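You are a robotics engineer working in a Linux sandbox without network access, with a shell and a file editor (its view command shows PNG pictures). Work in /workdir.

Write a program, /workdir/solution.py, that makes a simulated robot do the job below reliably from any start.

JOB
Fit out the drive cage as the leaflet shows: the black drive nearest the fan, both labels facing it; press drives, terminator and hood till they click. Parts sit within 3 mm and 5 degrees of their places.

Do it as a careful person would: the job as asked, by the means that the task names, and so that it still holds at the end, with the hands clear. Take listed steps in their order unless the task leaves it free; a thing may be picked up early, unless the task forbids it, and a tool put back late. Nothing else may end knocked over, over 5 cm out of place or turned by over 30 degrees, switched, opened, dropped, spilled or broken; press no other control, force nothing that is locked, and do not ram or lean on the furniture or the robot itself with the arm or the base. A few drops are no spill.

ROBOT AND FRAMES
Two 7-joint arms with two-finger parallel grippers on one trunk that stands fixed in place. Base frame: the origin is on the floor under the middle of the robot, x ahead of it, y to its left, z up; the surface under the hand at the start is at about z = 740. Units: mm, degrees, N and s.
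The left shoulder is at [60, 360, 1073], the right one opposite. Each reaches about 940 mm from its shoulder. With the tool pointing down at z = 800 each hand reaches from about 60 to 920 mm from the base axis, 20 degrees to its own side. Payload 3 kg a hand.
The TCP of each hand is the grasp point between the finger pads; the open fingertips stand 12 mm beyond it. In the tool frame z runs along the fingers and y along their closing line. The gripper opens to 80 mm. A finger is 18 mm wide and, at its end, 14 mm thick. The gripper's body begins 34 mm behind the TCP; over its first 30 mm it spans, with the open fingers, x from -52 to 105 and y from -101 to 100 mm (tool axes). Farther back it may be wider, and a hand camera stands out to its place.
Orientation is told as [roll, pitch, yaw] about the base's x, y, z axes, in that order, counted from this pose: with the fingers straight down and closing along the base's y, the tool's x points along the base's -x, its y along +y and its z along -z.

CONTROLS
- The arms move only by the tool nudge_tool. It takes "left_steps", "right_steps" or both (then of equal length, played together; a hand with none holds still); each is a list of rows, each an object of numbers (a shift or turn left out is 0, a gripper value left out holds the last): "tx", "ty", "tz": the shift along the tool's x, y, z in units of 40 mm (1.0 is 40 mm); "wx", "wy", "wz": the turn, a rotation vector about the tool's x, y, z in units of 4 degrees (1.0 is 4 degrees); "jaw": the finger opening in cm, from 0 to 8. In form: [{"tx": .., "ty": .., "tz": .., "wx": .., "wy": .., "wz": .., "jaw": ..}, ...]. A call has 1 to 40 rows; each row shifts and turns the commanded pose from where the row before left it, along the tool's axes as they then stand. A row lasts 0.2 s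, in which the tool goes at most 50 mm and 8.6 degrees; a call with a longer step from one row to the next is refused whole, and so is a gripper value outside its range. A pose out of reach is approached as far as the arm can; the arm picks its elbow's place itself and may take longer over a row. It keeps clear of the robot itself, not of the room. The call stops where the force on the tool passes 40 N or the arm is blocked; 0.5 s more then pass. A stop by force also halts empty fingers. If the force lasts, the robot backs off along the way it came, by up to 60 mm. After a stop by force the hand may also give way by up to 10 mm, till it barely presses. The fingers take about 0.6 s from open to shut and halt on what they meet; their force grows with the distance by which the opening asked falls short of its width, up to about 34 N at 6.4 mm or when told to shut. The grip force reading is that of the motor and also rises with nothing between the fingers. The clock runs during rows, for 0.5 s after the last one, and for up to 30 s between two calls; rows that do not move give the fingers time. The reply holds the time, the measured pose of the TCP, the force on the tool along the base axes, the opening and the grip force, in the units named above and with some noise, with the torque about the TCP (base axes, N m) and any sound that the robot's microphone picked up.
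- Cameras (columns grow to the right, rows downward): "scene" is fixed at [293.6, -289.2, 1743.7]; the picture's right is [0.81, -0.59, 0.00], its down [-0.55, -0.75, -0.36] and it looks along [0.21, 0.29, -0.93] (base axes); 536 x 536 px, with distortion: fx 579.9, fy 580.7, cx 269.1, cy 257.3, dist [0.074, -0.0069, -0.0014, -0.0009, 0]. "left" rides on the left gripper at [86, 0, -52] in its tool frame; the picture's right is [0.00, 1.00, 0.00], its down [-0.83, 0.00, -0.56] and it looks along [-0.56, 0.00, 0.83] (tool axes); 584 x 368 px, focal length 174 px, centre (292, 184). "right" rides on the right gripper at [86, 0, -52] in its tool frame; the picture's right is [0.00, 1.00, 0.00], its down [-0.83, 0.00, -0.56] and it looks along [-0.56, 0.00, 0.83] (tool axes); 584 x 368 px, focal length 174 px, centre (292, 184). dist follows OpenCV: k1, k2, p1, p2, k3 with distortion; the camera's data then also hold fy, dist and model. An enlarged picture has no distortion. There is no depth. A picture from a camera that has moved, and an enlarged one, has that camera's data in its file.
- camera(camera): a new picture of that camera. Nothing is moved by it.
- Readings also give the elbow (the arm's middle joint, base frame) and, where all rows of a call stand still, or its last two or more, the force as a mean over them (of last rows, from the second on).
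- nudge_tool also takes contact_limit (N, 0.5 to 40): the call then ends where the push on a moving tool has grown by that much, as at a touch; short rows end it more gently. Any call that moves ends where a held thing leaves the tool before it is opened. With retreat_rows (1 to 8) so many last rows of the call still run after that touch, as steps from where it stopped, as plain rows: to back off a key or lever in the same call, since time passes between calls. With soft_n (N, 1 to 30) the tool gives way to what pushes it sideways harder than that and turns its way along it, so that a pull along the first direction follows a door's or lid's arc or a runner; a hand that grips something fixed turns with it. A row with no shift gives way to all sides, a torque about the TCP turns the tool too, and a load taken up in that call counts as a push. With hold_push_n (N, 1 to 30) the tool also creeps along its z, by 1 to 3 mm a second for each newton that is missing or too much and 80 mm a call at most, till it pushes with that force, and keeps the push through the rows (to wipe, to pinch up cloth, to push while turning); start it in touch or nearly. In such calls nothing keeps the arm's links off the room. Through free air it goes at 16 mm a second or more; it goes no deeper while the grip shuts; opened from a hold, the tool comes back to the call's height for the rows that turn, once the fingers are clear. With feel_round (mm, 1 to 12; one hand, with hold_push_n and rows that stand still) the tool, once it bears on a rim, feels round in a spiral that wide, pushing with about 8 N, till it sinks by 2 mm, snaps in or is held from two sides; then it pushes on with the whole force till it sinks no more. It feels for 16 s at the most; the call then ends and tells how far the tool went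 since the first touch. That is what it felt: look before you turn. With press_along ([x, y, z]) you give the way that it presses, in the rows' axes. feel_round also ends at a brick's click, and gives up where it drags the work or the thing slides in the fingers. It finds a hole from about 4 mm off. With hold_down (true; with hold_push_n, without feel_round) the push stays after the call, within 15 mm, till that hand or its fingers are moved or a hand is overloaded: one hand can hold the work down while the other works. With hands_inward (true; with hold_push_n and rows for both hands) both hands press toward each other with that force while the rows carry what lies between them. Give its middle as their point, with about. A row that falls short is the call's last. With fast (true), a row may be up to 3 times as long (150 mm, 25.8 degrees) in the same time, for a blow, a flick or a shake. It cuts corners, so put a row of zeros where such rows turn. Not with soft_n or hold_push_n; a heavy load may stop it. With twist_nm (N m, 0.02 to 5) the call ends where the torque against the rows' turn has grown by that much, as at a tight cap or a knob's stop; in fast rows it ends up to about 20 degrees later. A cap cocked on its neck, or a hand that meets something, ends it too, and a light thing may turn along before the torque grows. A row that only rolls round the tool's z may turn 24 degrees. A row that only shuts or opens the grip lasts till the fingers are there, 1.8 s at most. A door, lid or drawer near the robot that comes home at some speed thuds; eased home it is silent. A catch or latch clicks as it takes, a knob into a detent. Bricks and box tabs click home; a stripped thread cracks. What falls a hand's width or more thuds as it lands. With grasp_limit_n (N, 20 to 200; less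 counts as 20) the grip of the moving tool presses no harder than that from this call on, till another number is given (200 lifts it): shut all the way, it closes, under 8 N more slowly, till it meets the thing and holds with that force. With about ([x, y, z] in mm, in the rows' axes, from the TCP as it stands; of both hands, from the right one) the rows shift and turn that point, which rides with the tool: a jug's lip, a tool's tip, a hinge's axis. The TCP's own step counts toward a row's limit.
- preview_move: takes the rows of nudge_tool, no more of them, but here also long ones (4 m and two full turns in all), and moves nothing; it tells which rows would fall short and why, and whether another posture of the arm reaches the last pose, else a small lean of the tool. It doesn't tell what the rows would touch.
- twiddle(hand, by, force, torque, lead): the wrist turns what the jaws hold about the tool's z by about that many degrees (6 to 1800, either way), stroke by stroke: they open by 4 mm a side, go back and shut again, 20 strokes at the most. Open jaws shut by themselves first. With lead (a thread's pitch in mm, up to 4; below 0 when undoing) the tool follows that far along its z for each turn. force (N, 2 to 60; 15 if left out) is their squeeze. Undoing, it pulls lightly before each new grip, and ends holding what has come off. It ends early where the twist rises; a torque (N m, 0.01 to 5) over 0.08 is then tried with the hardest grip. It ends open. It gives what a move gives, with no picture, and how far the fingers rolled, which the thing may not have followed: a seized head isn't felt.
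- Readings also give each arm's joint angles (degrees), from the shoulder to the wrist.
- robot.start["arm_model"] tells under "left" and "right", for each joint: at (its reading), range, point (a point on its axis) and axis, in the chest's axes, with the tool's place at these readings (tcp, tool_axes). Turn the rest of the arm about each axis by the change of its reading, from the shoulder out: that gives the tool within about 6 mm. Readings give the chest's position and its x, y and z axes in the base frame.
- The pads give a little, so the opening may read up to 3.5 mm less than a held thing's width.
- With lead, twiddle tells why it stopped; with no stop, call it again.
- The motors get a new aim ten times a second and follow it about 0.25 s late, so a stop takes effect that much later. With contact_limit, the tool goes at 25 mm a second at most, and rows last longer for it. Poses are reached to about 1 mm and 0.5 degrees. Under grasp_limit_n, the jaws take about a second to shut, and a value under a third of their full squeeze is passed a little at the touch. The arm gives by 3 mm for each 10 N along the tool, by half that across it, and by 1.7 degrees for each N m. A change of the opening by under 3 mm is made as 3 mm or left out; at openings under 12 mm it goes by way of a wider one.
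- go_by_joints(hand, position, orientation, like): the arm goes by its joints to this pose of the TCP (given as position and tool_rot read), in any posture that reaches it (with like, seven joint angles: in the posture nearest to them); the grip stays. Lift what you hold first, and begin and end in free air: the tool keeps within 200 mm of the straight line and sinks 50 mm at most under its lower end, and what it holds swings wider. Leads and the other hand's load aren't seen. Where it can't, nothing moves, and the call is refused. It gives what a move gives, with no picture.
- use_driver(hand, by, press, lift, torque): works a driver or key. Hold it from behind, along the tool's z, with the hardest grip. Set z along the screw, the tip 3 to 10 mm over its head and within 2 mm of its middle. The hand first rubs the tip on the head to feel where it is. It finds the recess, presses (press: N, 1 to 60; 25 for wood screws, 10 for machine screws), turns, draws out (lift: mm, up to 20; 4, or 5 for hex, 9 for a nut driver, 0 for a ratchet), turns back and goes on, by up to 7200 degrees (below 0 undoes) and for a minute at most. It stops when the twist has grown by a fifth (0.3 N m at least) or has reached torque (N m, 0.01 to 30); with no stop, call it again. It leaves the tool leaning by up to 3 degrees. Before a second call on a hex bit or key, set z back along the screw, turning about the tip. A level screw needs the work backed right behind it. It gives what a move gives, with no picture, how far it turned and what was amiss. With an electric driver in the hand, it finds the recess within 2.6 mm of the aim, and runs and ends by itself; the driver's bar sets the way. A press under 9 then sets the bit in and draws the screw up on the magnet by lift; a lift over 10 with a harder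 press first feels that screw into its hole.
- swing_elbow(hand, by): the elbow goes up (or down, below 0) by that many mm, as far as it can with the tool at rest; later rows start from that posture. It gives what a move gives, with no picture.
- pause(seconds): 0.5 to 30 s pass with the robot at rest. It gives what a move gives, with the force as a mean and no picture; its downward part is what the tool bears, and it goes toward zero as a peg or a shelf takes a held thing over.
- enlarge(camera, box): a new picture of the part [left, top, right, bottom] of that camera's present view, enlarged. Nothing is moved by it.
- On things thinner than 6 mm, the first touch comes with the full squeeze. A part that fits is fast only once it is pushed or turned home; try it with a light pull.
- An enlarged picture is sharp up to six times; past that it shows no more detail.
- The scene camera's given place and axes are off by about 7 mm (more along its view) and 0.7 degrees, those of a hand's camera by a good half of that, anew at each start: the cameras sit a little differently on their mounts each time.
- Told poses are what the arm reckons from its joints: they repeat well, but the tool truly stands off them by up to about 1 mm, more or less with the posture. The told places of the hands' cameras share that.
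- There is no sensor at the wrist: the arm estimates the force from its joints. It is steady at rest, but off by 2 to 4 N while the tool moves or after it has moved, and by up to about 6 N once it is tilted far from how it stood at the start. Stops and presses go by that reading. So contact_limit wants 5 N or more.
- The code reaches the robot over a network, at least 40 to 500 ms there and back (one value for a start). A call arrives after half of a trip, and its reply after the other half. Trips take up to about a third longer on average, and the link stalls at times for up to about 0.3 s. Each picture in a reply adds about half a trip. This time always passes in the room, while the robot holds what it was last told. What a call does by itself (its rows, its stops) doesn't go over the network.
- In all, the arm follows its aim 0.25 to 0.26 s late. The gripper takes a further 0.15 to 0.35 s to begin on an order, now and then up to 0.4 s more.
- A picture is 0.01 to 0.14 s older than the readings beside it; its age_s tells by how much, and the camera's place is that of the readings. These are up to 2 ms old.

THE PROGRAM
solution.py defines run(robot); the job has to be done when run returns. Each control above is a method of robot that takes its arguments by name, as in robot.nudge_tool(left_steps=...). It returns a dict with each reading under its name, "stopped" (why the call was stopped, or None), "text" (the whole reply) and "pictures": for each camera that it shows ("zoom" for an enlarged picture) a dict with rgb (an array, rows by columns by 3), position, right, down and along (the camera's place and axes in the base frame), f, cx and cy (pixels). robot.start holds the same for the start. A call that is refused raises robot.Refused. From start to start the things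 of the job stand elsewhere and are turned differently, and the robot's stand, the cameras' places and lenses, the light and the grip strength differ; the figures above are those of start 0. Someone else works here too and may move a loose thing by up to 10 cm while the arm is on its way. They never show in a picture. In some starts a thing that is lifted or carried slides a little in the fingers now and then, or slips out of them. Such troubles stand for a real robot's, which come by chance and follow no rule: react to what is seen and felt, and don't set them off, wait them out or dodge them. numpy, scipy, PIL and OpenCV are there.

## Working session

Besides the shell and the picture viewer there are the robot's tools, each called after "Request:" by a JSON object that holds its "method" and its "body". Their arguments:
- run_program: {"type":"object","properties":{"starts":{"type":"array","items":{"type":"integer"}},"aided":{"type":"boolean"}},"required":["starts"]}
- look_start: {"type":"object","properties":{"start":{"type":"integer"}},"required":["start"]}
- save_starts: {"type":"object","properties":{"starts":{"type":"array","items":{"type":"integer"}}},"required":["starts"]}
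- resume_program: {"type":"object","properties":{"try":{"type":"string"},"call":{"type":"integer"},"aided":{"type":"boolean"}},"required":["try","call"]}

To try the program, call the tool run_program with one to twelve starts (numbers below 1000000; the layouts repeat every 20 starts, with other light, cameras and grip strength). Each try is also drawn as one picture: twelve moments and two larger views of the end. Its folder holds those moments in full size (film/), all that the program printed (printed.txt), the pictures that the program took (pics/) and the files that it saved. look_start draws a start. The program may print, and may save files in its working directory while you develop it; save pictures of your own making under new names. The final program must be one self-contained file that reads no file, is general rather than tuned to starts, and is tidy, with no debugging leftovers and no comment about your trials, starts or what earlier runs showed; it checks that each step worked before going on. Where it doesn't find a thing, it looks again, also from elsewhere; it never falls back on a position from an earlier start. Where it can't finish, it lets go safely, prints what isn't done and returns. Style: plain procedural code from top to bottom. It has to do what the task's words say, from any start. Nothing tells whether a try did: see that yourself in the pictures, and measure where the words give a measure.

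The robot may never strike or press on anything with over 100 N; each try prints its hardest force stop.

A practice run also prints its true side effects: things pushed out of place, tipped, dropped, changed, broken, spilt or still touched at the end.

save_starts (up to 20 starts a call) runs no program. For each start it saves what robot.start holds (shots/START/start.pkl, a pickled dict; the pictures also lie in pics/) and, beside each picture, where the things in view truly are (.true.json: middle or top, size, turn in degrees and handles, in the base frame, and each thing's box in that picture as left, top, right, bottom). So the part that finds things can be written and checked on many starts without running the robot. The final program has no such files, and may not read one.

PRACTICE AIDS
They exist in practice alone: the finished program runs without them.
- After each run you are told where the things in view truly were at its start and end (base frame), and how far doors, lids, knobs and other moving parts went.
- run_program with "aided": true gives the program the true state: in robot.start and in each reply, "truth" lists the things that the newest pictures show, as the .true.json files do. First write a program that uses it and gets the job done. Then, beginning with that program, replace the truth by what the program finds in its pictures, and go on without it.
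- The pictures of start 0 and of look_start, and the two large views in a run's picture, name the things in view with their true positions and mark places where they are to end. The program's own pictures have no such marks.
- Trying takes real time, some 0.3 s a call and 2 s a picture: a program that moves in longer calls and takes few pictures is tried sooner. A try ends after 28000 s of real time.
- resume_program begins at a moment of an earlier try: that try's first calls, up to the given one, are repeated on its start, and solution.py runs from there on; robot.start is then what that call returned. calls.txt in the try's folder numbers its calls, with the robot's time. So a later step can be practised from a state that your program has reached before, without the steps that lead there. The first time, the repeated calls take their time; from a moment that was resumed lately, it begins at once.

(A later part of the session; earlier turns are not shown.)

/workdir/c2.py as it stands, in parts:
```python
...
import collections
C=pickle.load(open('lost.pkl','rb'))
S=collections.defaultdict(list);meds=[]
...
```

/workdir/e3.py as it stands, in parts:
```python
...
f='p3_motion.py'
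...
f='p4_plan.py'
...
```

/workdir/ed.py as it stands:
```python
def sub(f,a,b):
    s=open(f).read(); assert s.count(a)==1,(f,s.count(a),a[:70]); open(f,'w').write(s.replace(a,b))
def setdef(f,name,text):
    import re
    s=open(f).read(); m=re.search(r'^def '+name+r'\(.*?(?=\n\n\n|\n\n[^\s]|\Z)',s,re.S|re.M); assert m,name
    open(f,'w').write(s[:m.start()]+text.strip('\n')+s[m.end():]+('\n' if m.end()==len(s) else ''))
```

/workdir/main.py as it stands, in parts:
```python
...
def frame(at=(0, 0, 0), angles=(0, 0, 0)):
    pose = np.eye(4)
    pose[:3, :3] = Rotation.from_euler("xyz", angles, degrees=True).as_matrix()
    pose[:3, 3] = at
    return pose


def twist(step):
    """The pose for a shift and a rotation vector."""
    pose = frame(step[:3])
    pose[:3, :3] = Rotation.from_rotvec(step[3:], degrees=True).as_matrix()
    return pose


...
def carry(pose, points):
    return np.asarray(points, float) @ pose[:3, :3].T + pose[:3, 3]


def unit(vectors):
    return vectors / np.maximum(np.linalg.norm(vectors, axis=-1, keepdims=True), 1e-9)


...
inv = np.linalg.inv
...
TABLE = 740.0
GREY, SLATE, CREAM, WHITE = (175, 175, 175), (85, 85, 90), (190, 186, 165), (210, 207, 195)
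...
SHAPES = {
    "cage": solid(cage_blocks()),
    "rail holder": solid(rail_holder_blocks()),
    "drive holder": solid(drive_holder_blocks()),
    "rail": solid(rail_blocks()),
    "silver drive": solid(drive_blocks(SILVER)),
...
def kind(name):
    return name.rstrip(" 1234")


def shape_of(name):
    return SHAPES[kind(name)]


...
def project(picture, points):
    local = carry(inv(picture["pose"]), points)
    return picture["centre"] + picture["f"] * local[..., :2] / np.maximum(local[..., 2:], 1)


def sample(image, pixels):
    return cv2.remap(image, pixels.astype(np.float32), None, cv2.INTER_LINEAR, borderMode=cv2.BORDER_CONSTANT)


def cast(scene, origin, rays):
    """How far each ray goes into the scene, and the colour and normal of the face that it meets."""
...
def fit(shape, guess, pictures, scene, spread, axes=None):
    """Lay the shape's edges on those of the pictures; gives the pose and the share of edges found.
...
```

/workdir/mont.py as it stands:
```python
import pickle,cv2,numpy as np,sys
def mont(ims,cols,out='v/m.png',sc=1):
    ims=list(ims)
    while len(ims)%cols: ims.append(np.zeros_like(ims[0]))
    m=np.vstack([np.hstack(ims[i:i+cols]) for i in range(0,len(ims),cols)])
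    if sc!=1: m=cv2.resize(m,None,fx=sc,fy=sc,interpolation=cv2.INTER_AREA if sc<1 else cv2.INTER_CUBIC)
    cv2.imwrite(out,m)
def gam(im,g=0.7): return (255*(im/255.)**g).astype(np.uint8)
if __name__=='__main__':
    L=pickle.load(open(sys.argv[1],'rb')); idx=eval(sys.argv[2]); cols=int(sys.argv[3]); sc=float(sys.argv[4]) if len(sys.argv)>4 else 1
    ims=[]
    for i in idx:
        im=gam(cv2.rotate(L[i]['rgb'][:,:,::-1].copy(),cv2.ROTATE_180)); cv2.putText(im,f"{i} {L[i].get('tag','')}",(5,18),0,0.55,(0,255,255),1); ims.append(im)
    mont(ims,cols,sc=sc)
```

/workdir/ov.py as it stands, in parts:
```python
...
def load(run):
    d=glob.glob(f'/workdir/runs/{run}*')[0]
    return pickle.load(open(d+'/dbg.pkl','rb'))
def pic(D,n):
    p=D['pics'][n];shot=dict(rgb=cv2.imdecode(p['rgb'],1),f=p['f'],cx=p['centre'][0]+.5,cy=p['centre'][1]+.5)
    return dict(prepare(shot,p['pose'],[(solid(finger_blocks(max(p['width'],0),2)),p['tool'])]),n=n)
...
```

```bash
cd /workdir && cat > loc.py <<'E'
from main import *

def rays_through(picture, pixels):
    return unit(np.c_[(pixels - picture["centre"]) / picture["f"], np.ones(len(pixels))]) @ picture["pose"][:3, :3].T

def likeness(picture, colours, scene):
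    """At half size: how much more each pixel looks like each colour than like the scene, and the scene's depth."""
    image = np.log(cv2.resize(picture["rgb"].astype(np.float32), None, None, .5, .5, cv2.INTER_AREA) + 14)
    pixels = np.argwhere(image[..., 0])[:, ::-1] * 2 + .5
    depth, face = (np.concatenate(parts).reshape(*image.shape[:2], -1) for parts in zip(*(
        cast(scene + picture["screen"], picture["pose"][:3, 3], rays)
        for rays in np.array_split(rays_through(picture, pixels), 8))))
    bare = np.isinf(depth[..., 0])
    face[bare] = (*GREY, 0, 0, 1)
    image -= np.median(image[bare], 0) - np.log(np.add(GREY, 14))

    def odds(colour, shade, doubt):
        wanted = np.log(colour + 14)
        miss, vivid = image - wanted, wanted.std(-1)
        return np.exp(-.5 * ((miss.mean(2) - shade) / doubt) ** 2 - .5 * (miss.std(2) / (.025 + .35 * vivid)) ** 2)

    known = odds(face[..., :3], .55 * face[..., 5] - .5, .35) + .05
    return np.array([odds(c, -.1, .35) / (odds(c, -.1, .35) + known) - .4 for c in colours]), depth[..., 0]

@functools.cache
def skin(name):
    """Points spread over a shape's faces, with their normals and colours, and points on a frame round it."""
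    shape, rng = SHAPES[name], np.random.default_rng(0)
    middle, size = (shape["low"] + shape["high"]) / 2, shape["high"] - shape["low"]
    samples = []
    for way in np.r_[np.eye(3), -np.eye(3)]:
        targets = middle + size * rng.uniform(-.5, .5, (int(70 * size.prod() / abs(size @ way) / (size.prod() / size).sum()) + 3, 3))
        eye = middle + 3e3 * way
        depth, face = cast([(shape, np.eye(4))], eye, unit(targets - eye))
        samples.append(np.c_[eye + unit(targets - eye) * np.minimum(depth, 1e6)[:, None], face][np.isfinite(depth)])
    return np.concatenate(samples)

def locate(name, pictures, scene, spot, radius, count, N=1500, dbg=None):
    shape, rng = SHAPES[name], np.random.default_rng(0)
    middle, half = (shape["low"] + shape["high"]) / 2, (shape["high"] - shape["low"]) / 2
    samples = skin(name)
    colours, paint = np.unique(samples[:, 3:6], axis=0, return_inverse=True)
    points, normals = samples[:, :3] - middle, samples[:, 6:]
    ring = np.array([p for p in itertools.product((-1, -.6, 0, .6, 1), repeat=3) if (np.abs(p) == 1).sum() == 2])
    ring = ring * half + np.trunc(ring) * 5
    maps = [likeness(picture, colours, scene) for picture in pictures]
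    if dbg is not None: dbg["maps"] = maps
    def seen(picture, like, depth, spots, paint):
        x, y = np.moveaxis(np.round(project(picture, spots) / 2 - .25).astype(int), -1, 0)
        inside = (x >= 0) & (y >= 0) & (x < depth.shape[1]) & (y < depth.shape[0])
        x, y = x * inside, y * inside
        return like[paint, y, x] * inside * (depth[y, x] > np.linalg.norm(spots - picture["pose"][:3, 3], axis=-1) - 3)
    def merit(turns, places):
        axes = turns.as_matrix()
        spots, around = (p @ axes.transpose(0, 2, 1) + places[:, None] for p in (points, ring))
        total = -np.maximum(TABLE - 1 - spots[..., 2], 0).max(1) / 10
        for picture, (like, depth) in zip(pictures, maps):
            eye = ((picture["pose"][:3, 3] - places)[:, None] @ axes)
            facing = np.maximum(unit(eye[:, 0]) @ normals.T, 0)
            total += (seen(picture, like, depth, spots, paint.ravel()) * facing).sum(1) / 50
            ends = [(s * half - eye) / (ring - eye) for s in (-1, 1)]
            beside = np.minimum(*ends).max(2) > np.maximum(*ends).min(2)
            total -= (np.maximum(seen(picture, like.max(0)[None], depth, around, 0), 0) * beside).sum(1) / 40
        return total
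    cloud = spot + rng.uniform((-radius, -radius, 0), (radius, radius, 200), (300000, 3))
    score = sum(seen(picture, cv2.blur(like.max(0), (3, 3))[None], depth, cloud, 0) for picture, (like, depth) in zip(pictures, maps))
    odds = np.maximum(score, 0) ** 3 + 1e-9
    places = rng.choice(cloud, N, p=odds / odds.sum())
    turns = Rotation.random(N, random_state=0)
    best = merit(turns, places)
    for k, step in enumerate(np.geomspace(18, 1.5, 90)):
        size = step * rng.uniform(0, 1.2, (len(best), 1))
        tried = (Rotation.from_rotvec(rng.normal(size=(len(best), 3)) * size / np.linalg.norm(half) * 1.3) * turns,
                 places + rng.normal(size=(len(best), 3)) * size)
        score = merit(*tried)
        better = score > best
        turns[better], places[better], best[better] = tried[0][better], tried[1][better], score[better]
        if k % 20 == 19:
            keep = np.argsort(-best)[:len(best) * 2 // 5 + 40]
            turns, places, best = turns[keep], places[keep], best[keep]
    poses = []
    for i in np.argsort(-best):
        pose = twist(np.r_[places[i], turns[i].as_rotvec(degrees=True)]) @ frame(-middle)
        if all(np.linalg.norm(carry(p, middle) - places[i]) > 15 for p, _ in poses): poses.append((pose, best[i]))
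    return poses[:count]
E
cat > c3.py <<'E'
from ov import *
from loc import *
import time
C=pickle.load(open('lost.pkl','rb'))
ims=[]
for i in eval(sys.argv[1]):
    c=C[i];k=kind(c['name']);t=c['t']
    if not t or t['centre'][2]<700: continue
    P=[pic(dict(pics=c['P']),n) for n in c['pics']]
    sc=[(shape_of(n),p) for n,p in c['world'].items() if n!=c['name']]
    t0=time.time();dbg={}
    R=locate(k,P,sc,np.r_[c['pose'][:2,3],740],350,4,dbg=dbg)
    mid=(SHAPES[k]['low']+SHAPES[k]['high'])/2
    print(i,k,'tilt',t['tilt'],'%.0fs'%(time.time()-t0),' '.join(f"{np.linalg.norm(carry(p,mid)-t['centre']):.0f}mm/t{np.degrees(np.arccos(p[2,2])):.0f}/{s:.2f}" for p,s in R),flush=True)
    if len(sys.argv)>2:
        ims+=[cv2.resize(cv2.rotate(gam(P[0]['rgb'][:,:,::-1].copy()),cv2.ROTATE_180),None,fx=.5,fy=.5)]+[cv2.rotate(np.repeat((np.clip(m[0].max(0)+.4,0,1)*255).astype(np.uint8)[...,None],3,2),cv2.ROTATE_180) for m in dbg['maps']]
if ims: mont(ims,5)
E
python3 c3.py "[0,2,9,16,17,25,34,27]" 1
```

```text
0 rail tilt 90 4s 552mm/t61/0.39 590mm/t131/0.36 523mm/t81/0.36 543mm/t108/0.36
2 rail tilt 14 4s 26mm/t177/0.56 45mm/t3/0.52 39mm/t178/0.46 59mm/t3/0.42
9 rail tilt 15 4s 3mm/t15/1.08 15mm/t157/0.81 31mm/t18/0.78 37mm/t127/0.75
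16 filter tilt 76 4s 1mm/t70/0.74 166mm/t52/0.27 203mm/t65/0.27 178mm/t57/0.26
17 terminator tilt 0 4s 11mm/t7/0.70 4mm/t37/0.60 457mm/t11/0.56 444mm/t8/0.54
25 filter tilt 90 4s 172mm/t78/0.63 157mm/t110/0.41 165mm/t80/0.37 179mm/t108/0.34
34 fan tilt 90 4s 7mm/t99/1.34 24mm/t77/1.07 17mm/t89/0.84 18mm/t89/0.81
27 hood tilt 16 4s 2mm/t23/1.26 14mm/t145/1.22 19mm/t155/1.21 40mm/t175/1.20
```

View /workdir/v/m.png

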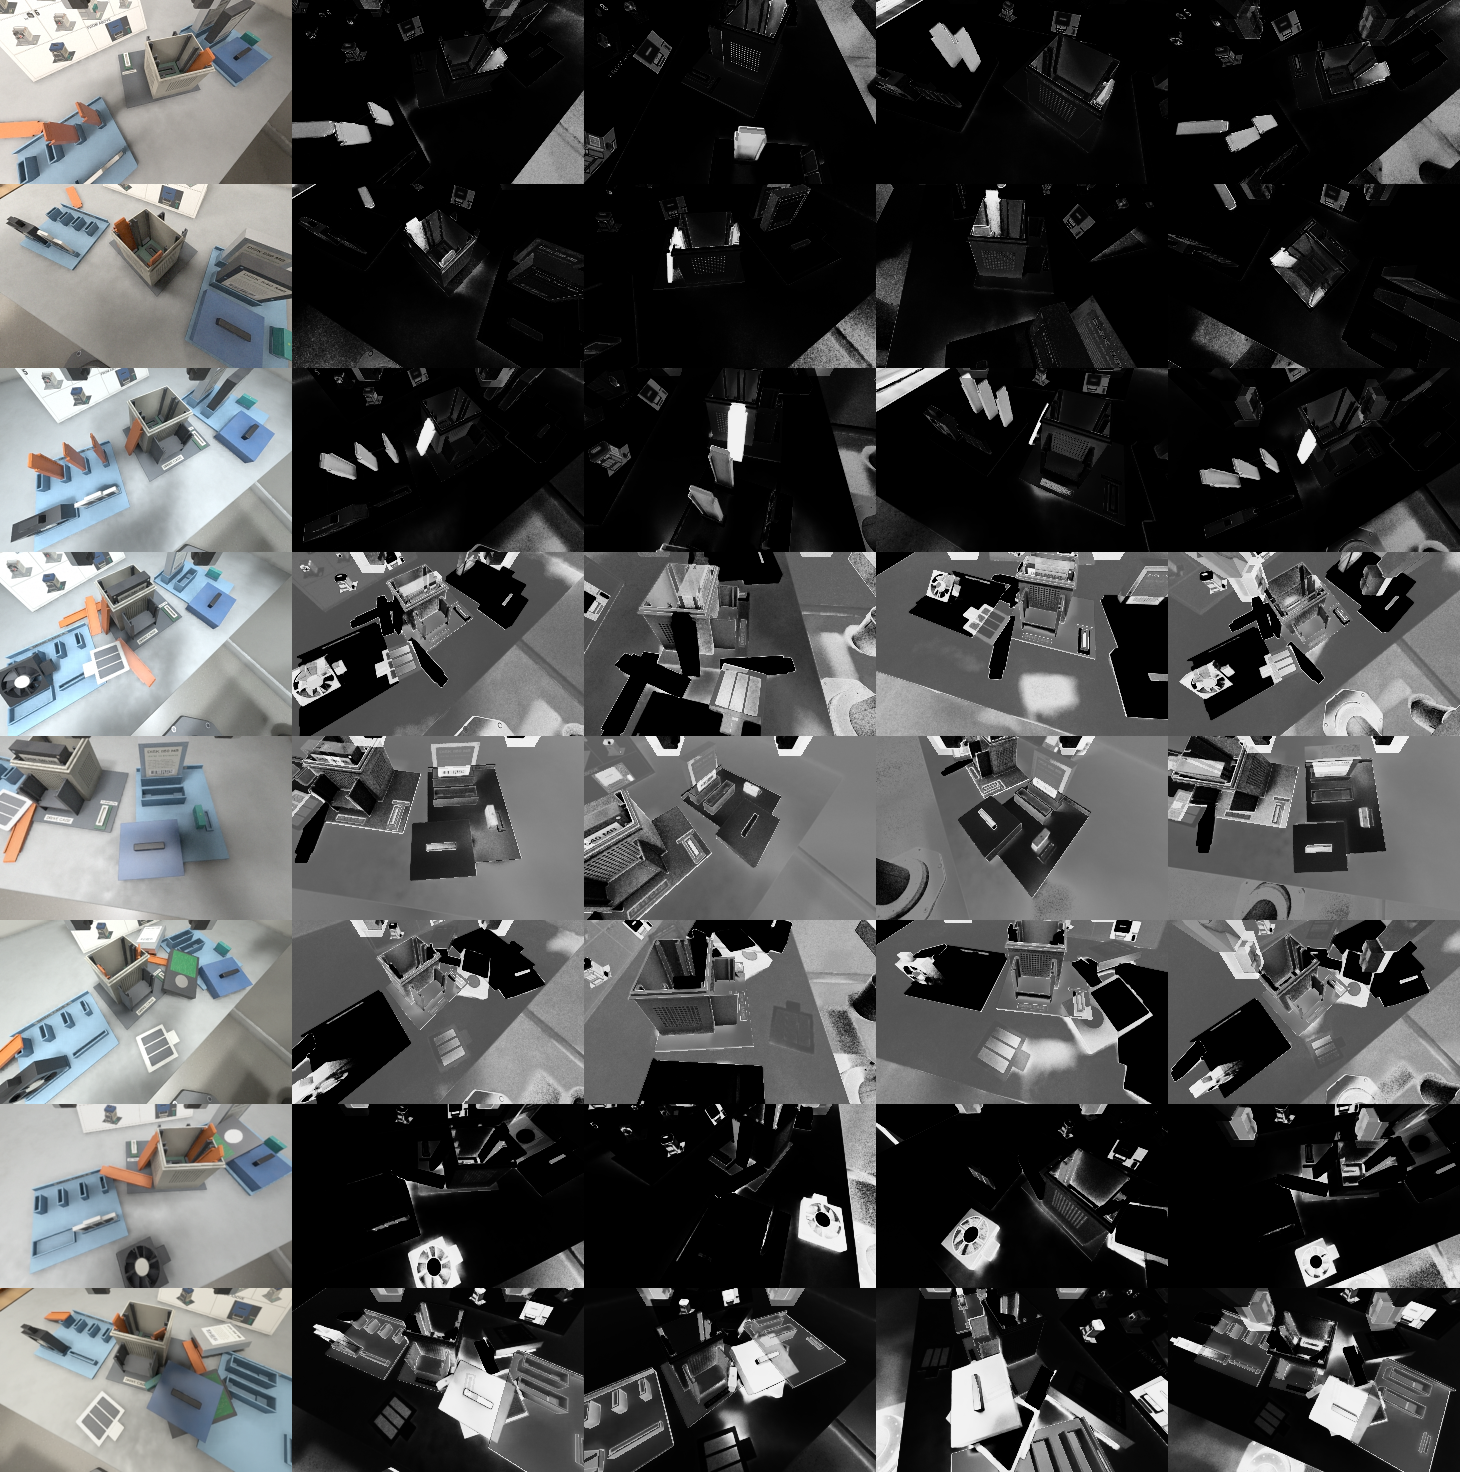

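```bash
cd /workdir && python3 - <<'E'
from ed import *
sub('loc.py',"(.025 + .35 * vivid)","(.025 + .2 * vivid)")
sub('loc.py','''    score = sum(seen(picture, cv2.blur(like.max(0), (3, 3))[None], depth, cloud, 0) for picture, (like, depth) in zip(pictures, maps))
''','''    score = 0
    main = np.bincount(paint.ravel()).argmax()
    for picture, (like, depth) in zip(pictures, maps):
        blobs = cv2.blur(like[main], (3, 3))
        wide = np.ones([int(np.sort(half)[1] * picture["f"] / 250) + 6] * 2)
        score += seen(picture, (blobs - np.maximum(cv2.morphologyEx(blobs, cv2.MORPH_OPEN, wide), 0))[None], depth, cloud, 0)
''')
E
cat > c3.py <<'E'
from ov import *
from loc import *
import time
C=pickle.load(open('lost.pkl','rb'))
extra={};out={}
for i in eval(sys.argv[1]):
    c=C[i];k=kind(c['name']);t=c['t']
    if not t or t['centre'][2]<700: continue
    P=[pic(dict(pics=c['P']),n) for n in c['pics']]
    sc=[(shape_of(n),p) for n,p in c['world'].items() if n!=c['name']]+extra.setdefault(c['run'],[])
    t0=time.time();dbg={};S=SHAPES[k];mid=(S['low']+S['high'])/2
    R=locate(k,P,sc,np.r_[c['pose'][:2,3],740],350,4,dbg=dbg)
    t1=time.time()
    F=[fit(S,p,P,sc,(5,5,5,*[400/np.linalg.norm(S['high']-mid)]*3)) for p,s in R]
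    p,sh=max(F,key=lambda f:f[1])
    turns=[(0,0,0),(180,0,0),(0,180,0),(0,0,180)]
    F2=[fit(S,p@frame(mid,a)@frame(-mid),P,sc,(3,3,3,*[250/np.linalg.norm(S['high']-mid)]*3)) for a in turns]
    p2,sh2=max(F2,key=lambda f:f[1])
    e=lambda p:f"{np.linalg.norm(carry(p,mid)-t['centre']):.0f}/t{np.degrees(np.arccos(p[2,2])):.0f}"
    ok=np.linalg.norm(carry(p2,mid)-t['centre'])<6
    print(i,k[:6],'t',t['tilt'],'|',' '.join(f"{e(p)}/{s:.2f}" for p,s in R[:2]),'|',e(p),'%.2f'%sh,'|',e(p2),' '.join('%.2f'%f[1] for f in F2),'' if ok else 'XXX',flush=True)
    if ok: extra[c['run']].append((S,p2));out[i]=p2
pickle.dump(out,open(f'found_{sys.argv[2]}.pkl','wb'))
E
export OMP_NUM_THREADS=1 OPENBLAS_NUM_THREADS=1
(time python3 c3.py "range(0,38)" a > o1.txt) 2>&1 | grep real & python3 c3.py "range(38,78)" b > o2.txt; wait; cat o1.txt o2.txt
```

```text
real	3m4.567s
0 rail t 90 | 195/t175/0.24 208/t8/0.17 | 188/t178 0.47 | 190/t1 0.43 0.48 0.75 0.43 XXX
1 rail t 0 | 158/t177/0.22 6/t172/0.20 | 159/t176 0.41 | 160/t0 0.41 0.47 0.70 0.45 XXX
2 rail t 14 | 29/t179/0.52 44/t4/0.46 | 32/t177 0.36 | 31/t0 0.36 0.55 0.49 0.35 XXX
3 silver t 90 | 59/t105/0.31 59/t86/0.31 | 58/t81 0.09 | 57/t81 0.09 0.06 0.07 0.07 XXX
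4 black  t 90 | 85/t97/0.12 534/t125/0.09 | 533/t118 0.80 | 533/t63 0.82 0.48 0.82 0.55 XXX
5 fan t 100 | 7/t113/0.91 18/t71/0.82 | 2/t99 0.79 | 2/t99 0.79 0.32 0.33 0.79 
6 filter t 0 | 193/t115/0.13 376/t135/0.09 | 376/t135 0.21 | 377/t44 0.21 0.28 0.27 0.21 XXX
8 hood t 4 | 8/t9/1.22 24/t170/1.04 | 1/t4 0.80 | 1/t4 0.80 0.57 0.57 0.80 
9 rail t 15 | 2/t16/1.00 17/t22/0.81 | 1/t16 0.58 | 1/t15 0.60 0.61 0.59 0.72 
10 rail t 93 | 3/t87/1.66 17/t71/1.38 | 4/t85 0.67 | 5/t94 0.67 0.76 0.64 0.58 
11 rail t 90 | 1/t90/1.53 17/t87/1.24 | 5/t90 0.63 | 5/t91 0.63 0.75 0.72 0.56 
12 rail t 90 | 42/t90/1.03 58/t77/0.82 | 41/t85 0.55 | 40/t87 0.56 0.47 0.56 0.62 XXX
13 silver t 0 | 200/t92/0.31 237/t88/0.29 | 241/t84 0.22 | 241/t87 0.21 0.21 0.23 0.24 XXX
14 black  t 0 | 50/t61/0.30 65/t84/0.27 | 67/t68 0.26 | 68/t61 0.23 0.20 0.27 0.27 XXX
15 fan t 90 | 22/t89/0.80 34/t106/0.62 | 4/t90 0.66 | 3/t90 0.66 0.34 0.34 0.66 
16 filter t 76 | 4/t73/1.20 14/t110/0.61 | 0/t75 0.76 | 0/t75 0.76 0.38 0.38 0.76 
17 termin t 0 | 2/t10/0.82 | 1/t0 0.70 | 1/t0 0.70 0.50 0.50 0.70 
18 hood t 6 | 6/t165/0.28 38/t131/0.22 | 17/t173 0.60 | 1/t6 0.60 0.78 0.78 0.60 
19 rail t 112 | 3/t114/1.25 24/t71/1.08 | 3/t113 0.65 | 3/t113 0.66 0.63 0.50 0.64 
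20 rail t 4 | 10/t167/0.15 17/t17/0.11 | 175/t178 0.40 | 175/t0 0.43 0.63 0.42 0.40 XXX
21 rail t 90 | 5/t90/1.72 13/t105/1.51 | 2/t92 0.75 | 2/t91 0.76 0.61 0.59 0.69 
22 silver t 90 | 238/t149/0.20 320/t127/0.19 | 243/t151 0.39 | 241/t30 0.39 0.43 0.39 0.42 XXX
23 black  t 99 | 220/t142/0.05 400/t96/0.04 | 394/t93 0.24 | 399/t88 0.35 0.48 0.41 0.45 XXX
24 fan t 11 | 402/t86/0.93 388/t91/0.82 | 395/t99 0.35 | 396/t99 0.35 0.29 0.29 0.35 XXX
25 filter t 90 | 155/t91/0.19 228/t103/0.15 | 228/t96 0.06 | 228/t96 0.06 0.05 0.05 0.06 XXX
26 termin t 0 | 128/t76/0.61 141/t71/0.53 | 132/t113 0.27 | 132/t115 0.28 0.19 0.19 0.28 XXX
27 hood t 16 | 4/t20/1.26 12/t168/1.16 | 1/t16 0.75 | 1/t16 0.75 0.52 0.52 0.75 
28 rail t 15 | 4/t14/0.79 17/t15/0.60 | 3/t15 0.65 | 3/t15 0.65 0.52 0.49 0.49 
29 rail t 81 | 8/t87/1.58 20/t102/1.41 | 1/t86 0.65 | 1/t86 0.68 0.56 0.50 0.59 
30 rail t 10 | 13/t175/0.36 224/t3/0.34 | 233/t3 0.46 | 231/t180 0.45 0.55 0.46 0.52 XXX
31 rail t 0 | 54/t171/0.54 30/t151/0.45 | 54/t170 0.35 | 57/t9 0.36 0.40 0.52 0.36 XXX
32 silver t 6 | 192/t118/0.21 207/t122/0.20 | 207/t66 0.14 | 206/t115 0.15 0.10 0.16 0.12 XXX
33 black  t 57 | 69/t85/0.73 51/t77/0.71 | 57/t79 0.19 | 59/t100 0.19 0.14 0.19 0.16 XXX
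34 fan t 90 | 3/t91/1.40 18/t115/1.10 | 1/t90 0.79 | 1/t90 0.79 0.38 0.38 0.79 
35 filter t 99 | 4/t92/0.95 17/t84/0.68 | 2/t99 0.70 | 2/t99 0.70 0.40 0.40 0.70 
36 termin t 90 | 5/t74/1.09 19/t88/0.89 | 2/t91 0.77 | 2/t91 0.77 0.58 0.58 0.77 
38 rail t 90 | 5/t89/1.20 21/t93/1.09 | 6/t91 0.81 | 6/t91 0.80 0.65 0.63 0.71 XXX
40 silver t 90 | 200/t127/0.29 222/t118/0.27 | 199/t128 0.18 | 202/t51 0.18 0.15 0.22 0.17 XXX
41 black  t 104 | 59/t88/0.21 101/t51/0.19 | 73/t88 0.30 | 70/t93 0.27 0.26 0.31 0.25 XXX
42 fan t 100 | 3/t87/1.18 17/t82/0.94 | 1/t100 0.83 | 1/t100 0.83 0.40 0.40 0.83 
43 filter t 44 | 258/t93/0.13 280/t33/0.11 | 256/t53 0.18 | 256/t124 0.16 0.18 0.18 0.16 XXX
44 rail t 0 | 6/t4/0.42 17/t5/0.40 | 1/t0 0.54 | 1/t0 0.49 0.36 0.32 0.42 
45 rail t 0 | 214/t177/0.32 208/t171/0.26 | 216/t180 0.47 | 214/t0 0.46 0.68 0.56 0.46 XXX
46 rail t 0 | 9/t178/0.43 9/t175/0.33 | 5/t180 0.54 | 1/t0 0.55 0.66 0.54 0.47 
47 silver t 157 | 213/t132/0.22 210/t161/0.20 | 214/t164 0.20 | 216/t17 0.21 0.25 0.22 0.25 XXX
48 black  t 117 | 83/t46/0.23 469/t121/0.21 | 474/t110 0.40 | 474/t110 0.40 0.21 0.37 0.21 XXX
49 fan t 98 | 12/t93/0.82 18/t72/0.74 | 1/t97 0.85 | 1/t97 0.85 0.40 0.40 0.85 
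50 filter t 15 | 7/t17/0.40 302/t48/0.12 | 2/t13 0.72 | 2/t13 0.72 0.50 0.50 0.72 
51 termin t 0 | 283/t94/0.83 4/t9/0.72 | 1/t1 0.80 | 1/t1 0.81 0.51 0.51 0.81 
52 hood t 180 | 10/t168/0.84 21/t170/0.70 | 1/t180 0.69 | 1/t180 0.67 0.48 0.46 0.67 
53 black  t 124 | 7/t59/0.54 12/t48/0.34 | 7/t55 0.64 | 2/t125 0.65 0.64 0.70 0.69 
54 fan t 72 | 5/t72/1.12 18/t99/1.02 | 0/t71 0.67 | 0/t71 0.67 0.33 0.33 0.67 
55 filter t 68 | 262/t101/0.13 297/t112/0.11 | 401/t71 0.29 | 402/t71 0.27 0.26 0.26 0.27 XXX
56 hood t 180 | 7/t159/0.83 13/t165/0.82 | 1/t180 0.68 | 1/t180 0.71 0.58 0.59 0.71 
57 rail t 23 | 21/t25/0.52 6/t26/0.48 | 259/t1 0.61 | 257/t2 0.60 0.57 0.55 0.50 XXX
58 rail t 64 | 7/t105/0.78 10/t122/0.59 | 225/t25 0.57 | 223/t24 0.62 0.54 0.52 0.52 XXX
59 black  t 90 | 487/t131/0.20 504/t91/0.16 | 430/t66 0.34 | 428/t66 0.35 0.32 0.34 0.36 XXX
60 fan t 0 | 230/t109/0.70 218/t111/0.59 | 227/t91 0.27 | 228/t90 0.27 0.27 0.27 0.27 XXX
61 filter t 54 | 223/t52/0.45 243/t54/0.42 | 245/t80 0.08 | 245/t79 0.09 0.07 0.07 0.09 XXX
62 termin t 14 | 5/t16/1.12 | 1/t15 0.67 | 1/t15 0.67 0.47 0.47 0.67 
63 hood t 84 | 13/t105/0.53 24/t95/0.42 | 1/t84 0.67 | 1/t84 0.67 0.14 0.14 0.67 
64 rail t 29 | 186/t168/0.29 200/t16/0.28 | 246/t1 0.39 | 245/t2 0.51 0.50 0.44 0.72 XXX
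65 rail t 90 | 6/t91/1.24 14/t105/1.13 | 1/t90 0.74 | 1/t90 0.74 0.63 0.46 0.60 
66 rail t 90 | 5/t87/1.27 23/t81/1.03 | 2/t89 0.83 | 3/t89 0.83 0.69 0.62 0.66 
67 silver t 79 | 89/t81/0.31 100/t103/0.30 | 91/t143 0.14 | 91/t40 0.14 0.20 0.15 0.18 XXX
68 black  t 36 | 168/t90/0.23 506/t71/0.16 | 428/t126 0.61 | 428/t125 0.61 0.42 0.59 0.35 XXX
69 fan t 0 | 8/t11/0.44 19/t170/0.39 | 23/t178 0.75 | 23/t179 0.75 0.38 0.38 0.75 XXX
70 filter t 90 | 306/t82/0.18 308/t149/0.18 | 302/t125 0.20 | 302/t125 0.20 0.14 0.13 0.20 XXX
71 termin t 0 | 116/t87/0.59 118/t63/0.59 | 1/t1 0.68 | 1/t1 0.68 0.44 0.44 0.68 
72 hood t 0 | 2/t3/1.16 17/t178/1.00 | 1/t0 0.80 | 1/t0 0.79 0.60 0.59 0.79 
73 black  t 80 | 389/t89/0.19 413/t97/0.19 | 386/t118 0.46 | 391/t120 0.49 0.29 0.46 0.25 XXX
74 fan t 158 | 137/t118/0.68 114/t71/0.66 | 15/t91 0.51 | 15/t91 0.51 0.24 0.24 0.51 XXX
75 filter t 92 | 94/t125/0.37 103/t85/0.32 | 94/t120 0.24 | 94/t121 0.27 0.17 0.17 0.27 XXX
76 termin t 90 | 328/t55/0.63 324/t53/0.59 | 341/t70 0.22 | 341/t72 0.22 0.15 0.19 0.22 XXX
77 hood t 119 | 80/t158/0.30 80/t150/0.25 | 16/t66 0.43 | 21/t61 0.60 0.25 0.25 0.60 XXX
```

```bash
cd /workdir && cat > c4.py <<'E'
from ov import *
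C=pickle.load(open('lost.pkl','rb'))
F={**pickle.load(open('found_a.pkl','rb')),**pickle.load(open('found_b.pkl','rb'))}
ims=[]
def face(i,n,pose,y,w,h,z0=0):
    P=pic(dict(pics=C[i]['P']),C[i]['pics'][n])
    X,Z=np.meshgrid(np.arange(-w,w,.5),np.arange(h,z0-10,-.5))
    px=project(P,carry(pose,np.dstack([X,0*X+y,Z])))
    im=sample(P['rgb'],px);med=np.median(P['rgb'].reshape(-1,3),0)
    print(i,n,'med',med,'mid',im[im.shape[0]//2+20,im.shape[1]//2-50],im[im.shape[0]//2+20,im.shape[1]//2])
    out=np.zeros((340,260,3),np.uint8);out[:im.shape[0],:im.shape[1]]=im[:340,:260,::-1];return out
for i in (16,35,50):
    for n in (0,): 
        eye=inv(F[i])@C[i]['P'][C[i]['pics'][n]]['pose'];ims.append(face(i,n,F[i],2*np.sign(eye[1,3]),60,110))
for n in range(4):
    eye=inv(F[53])@C[53]['P'][C[53]['pics'][n]]['pose'];ims.append(face(53,n,F[53],13*np.sign(eye[1,3]),65,160))
for i in (22,23,40,67,73,33,41):
    c=C[i];t=c['t'];P=pic(dict(pics=c['P']),c['pics'][0]);ctr=np.array(t['centre'])
    px=project(P,ctr[None])[0];r=P['f']*105/np.linalg.norm(ctr-P['pose'][:3,3])
    M=np.array([[-130/r,0,130+px[0]*130/r],[0,-130/r,170+px[1]*130/r]])
    ims.append(cv2.warpAffine(P['rgb'][:,:,::-1].copy(),M,(260,340),flags=cv2.INTER_CUBIC))
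mont(ims,7)
E
python3 c4.py
```

```text
16 0 med [146. 157. 160.] mid [124 134 143] [120 129 137]
35 0 med [145. 150. 151.] mid [111 112 116] [117 118 121]
50 0 med [132. 125. 114.] mid [89 86 82] [92 89 86]
53 0 med [127. 126. 121.] mid [97 95 85] [92 92 83]
53 1 med [126. 125. 119.] mid [122 121 110] [111 112 102]
53 2 med [129. 136. 138.] mid [92 92 84] [95 95 87]
53 3 med [132. 133. 123.] mid [132 133 123] [122 124 117]
```

View /workdir/v/m.png

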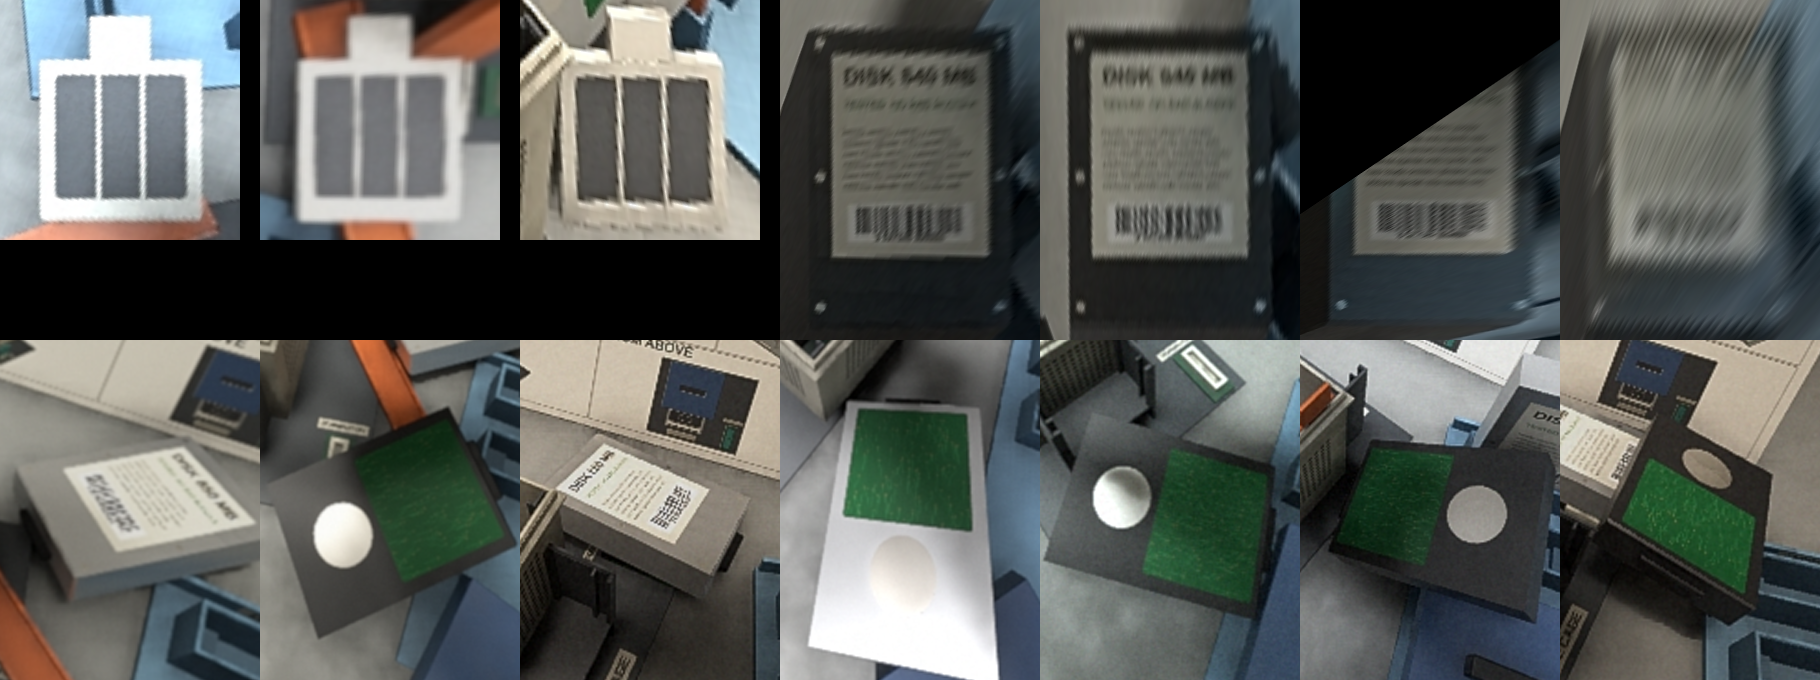

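```bash
cd /workdir && python3 - <<'E'
import pickle,numpy as np
np.set_printoptions(precision=2,suppress=True,linewidth=200)
s=pickle.load(open('shots/0/start.pkl','rb'))
for h in ('left','right'):
    for k,v in s['arm_model'][h].items(): print(h,k,np.array(v).tolist())
E
grep -h "pick ->" runs/020_start60/log.txt | cut -c1-170
```

```text
left at [17.83, 7.61, 4.59, 108.53, -0.68, 63.9, 22.66]
left range [[-164.0, 164.0], [-99.0, 99.0], [-164.0, 164.0], [6.0, 174.0], [-164.0, 164.0], [-33.0, 179.0], [-209.0, 119.0]]
left point [[60.0, 360.0, 0.0], [60.0, 360.0, 0.0], [99.8, 347.2, 313.2], [175.4, 316.0, 302.3], [527.4, 169.9, 207.4], [527.4, 169.9, 207.4], [608.6, 136.0, 100.4]]
left axis [[0.0, 0.0, -1.0], [0.3061, 0.952, 0.0], [-0.126, 0.0405, -0.9912], [0.3807, 0.9247, -0.0106], [-0.8286, 0.3461, 0.4401], [0.3855, 0.9227, 0.0001], [0.0001, -0.0002, 1.0]]
left slides [False, False, False, False, False, False, False]
left tcp [608.6, 136.0, 0.4]
left tool_axes [[-1.0, 0.0003, 0.0001], [0.0003, 1.0, 0.0002], [-0.0001, 0.0002, -1.0]]
right at [2.05, -12.58, -0.68, 126.41, -0.17, 66.15, 1.44]
right range [[-164.0, 164.0], [-99.0, 99.0], [-164.0, 164.0], [6.0, 174.0], [-164.0, 164.0], [-33.0, 179.0], [-209.0, 119.0]]
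right point [[60.0, -360.0, 0.0], [60.0, -360.0, 0.0], [-8.8, -362.5, 308.4], [71.7, -360.6, 326.4], [456.2, -351.0, 246.7], [456.2, -351.0, 246.7], [544.2, -348.8, 139.8]]
right axis [[0.0, 0.0, 1.0], [-0.0357, 0.9994, 0.0], [-0.2177, -0.0078, 0.976], [-0.0242, 0.9997, 0.0026], [0.9145, 0.0232, -0.404], [-0.0254, 0.9997, -0.0001], [0.0004, -0.0001, -1.0]]
right slides [False, False, False, False, False, False, False]
right tcp [544.2, -348.8, 39.8]
right tool_axes [[-1.0, -0.0003, -0.0004], [-0.0003, 1.0, -0.0001], [0.0004, -0.0001, -1.0]]
[ 61   120]   pick -> ('left', 'w', 3.2, 'F', [1.7, -0.1, -0.2], array([ -2.  ,  -0.1 , 140.59,   0.  ,   0.19,  90.  ]), 'sag', 0, [15, 10, -5, 128, 1, 43, 10])
[ 85   180]   pick -> ('left', 'w', 3.2, 'F', [1.1, 1.4, -0.2], array([ -2.  ,   0.25, 141.79,   0.  ,  -0.  ,  90.  ]), 'sag', 1, [-1, 12, 16, 126, -4, 43, 19])
[112   239]   pick -> ('left', 'w', 3.2, 'F', [0.6, -0.8, -0.3], array([ -2.  ,  -0.29, 140.99,   0.  ,  -0.21,  90.  ]), 'sag', 4, [-13, 17, 35, 121, -16, 46, -148])
[140   306]   pick -> ('right', 'w', 3.2, 'F', [0.9, 0.7, -0.8], array([ -2.  ,   0.3 , 141.19,   0.  ,   0.01,  90.  ]), 'sag', 1, [34, 37, 9, 85, -6, 58, -137])
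[168   368]   pick -> ('right', 'w', 25.9, 'F', [-1.3, 0.6, -4.5], array([  0.08,   0.  , 141.  ,   0.  ,  -0.01,   0.  ]), 'sag', 0, [12, 17, -10, 116, 4, 47, 93])
[201   441]   pick -> ('right', 'w', 25.9, 'F', [-0.4, 0.4, -5.3], array([ -0.32,   0.  , 141.1 ,   0.  ,  -0.11,   0.  ]), 'sag', 0, [17, 8, -14, 129, 3, 43, 95])
[236   519]   pick -> ('right', 'w', 29.7, 'F', [-1.0, -1.0, -1.7], array([-0.  , -0.5 , 94.77,  0.  , -0.07, 90.  ]), 'sag', 1, [56, 48, -4, 74, 3, 59, 50])
[266   587]   pick -> ('right', 'w', 29.4, 'F', [0.7, 0.9, -0.2], array([ 0.  ,  0.42, 94.93,  0.  ,  0.19, 90.  ]), 'sag', 1, [54, 33, -7, 99, 5, 48, 43])
[294   654]   pick -> ('right', 'w', 47.5, 'F', [-0.7, 1.4, -1.9], array([  0.23,  -0.  ,  19.82,   0.  ,  -0.15, 180.  ]), 'sag', 0, [6, 16, -14, 143, 2, 22, -95])
[323   727]   pick -> ('left', 'w', 47.5, 'F', [0.9, -1.1, -1.3], array([  0.01,  -0.  ,  20.11,   0.  ,  -0.13, 180.  ]), 'sag', 1, [8, 17, 18, 136, -12, 28, -144])
[361   814]   pick -> ('right', 'w', 12.7, 'F', [-0.5, 2.0, -2.4], array([ -0.05,   0.  ,  49.25,   0.  ,   0.08, 180.  ]), 'sag', 0, [5, 10, 0, 147, 0, 24, -82])
```

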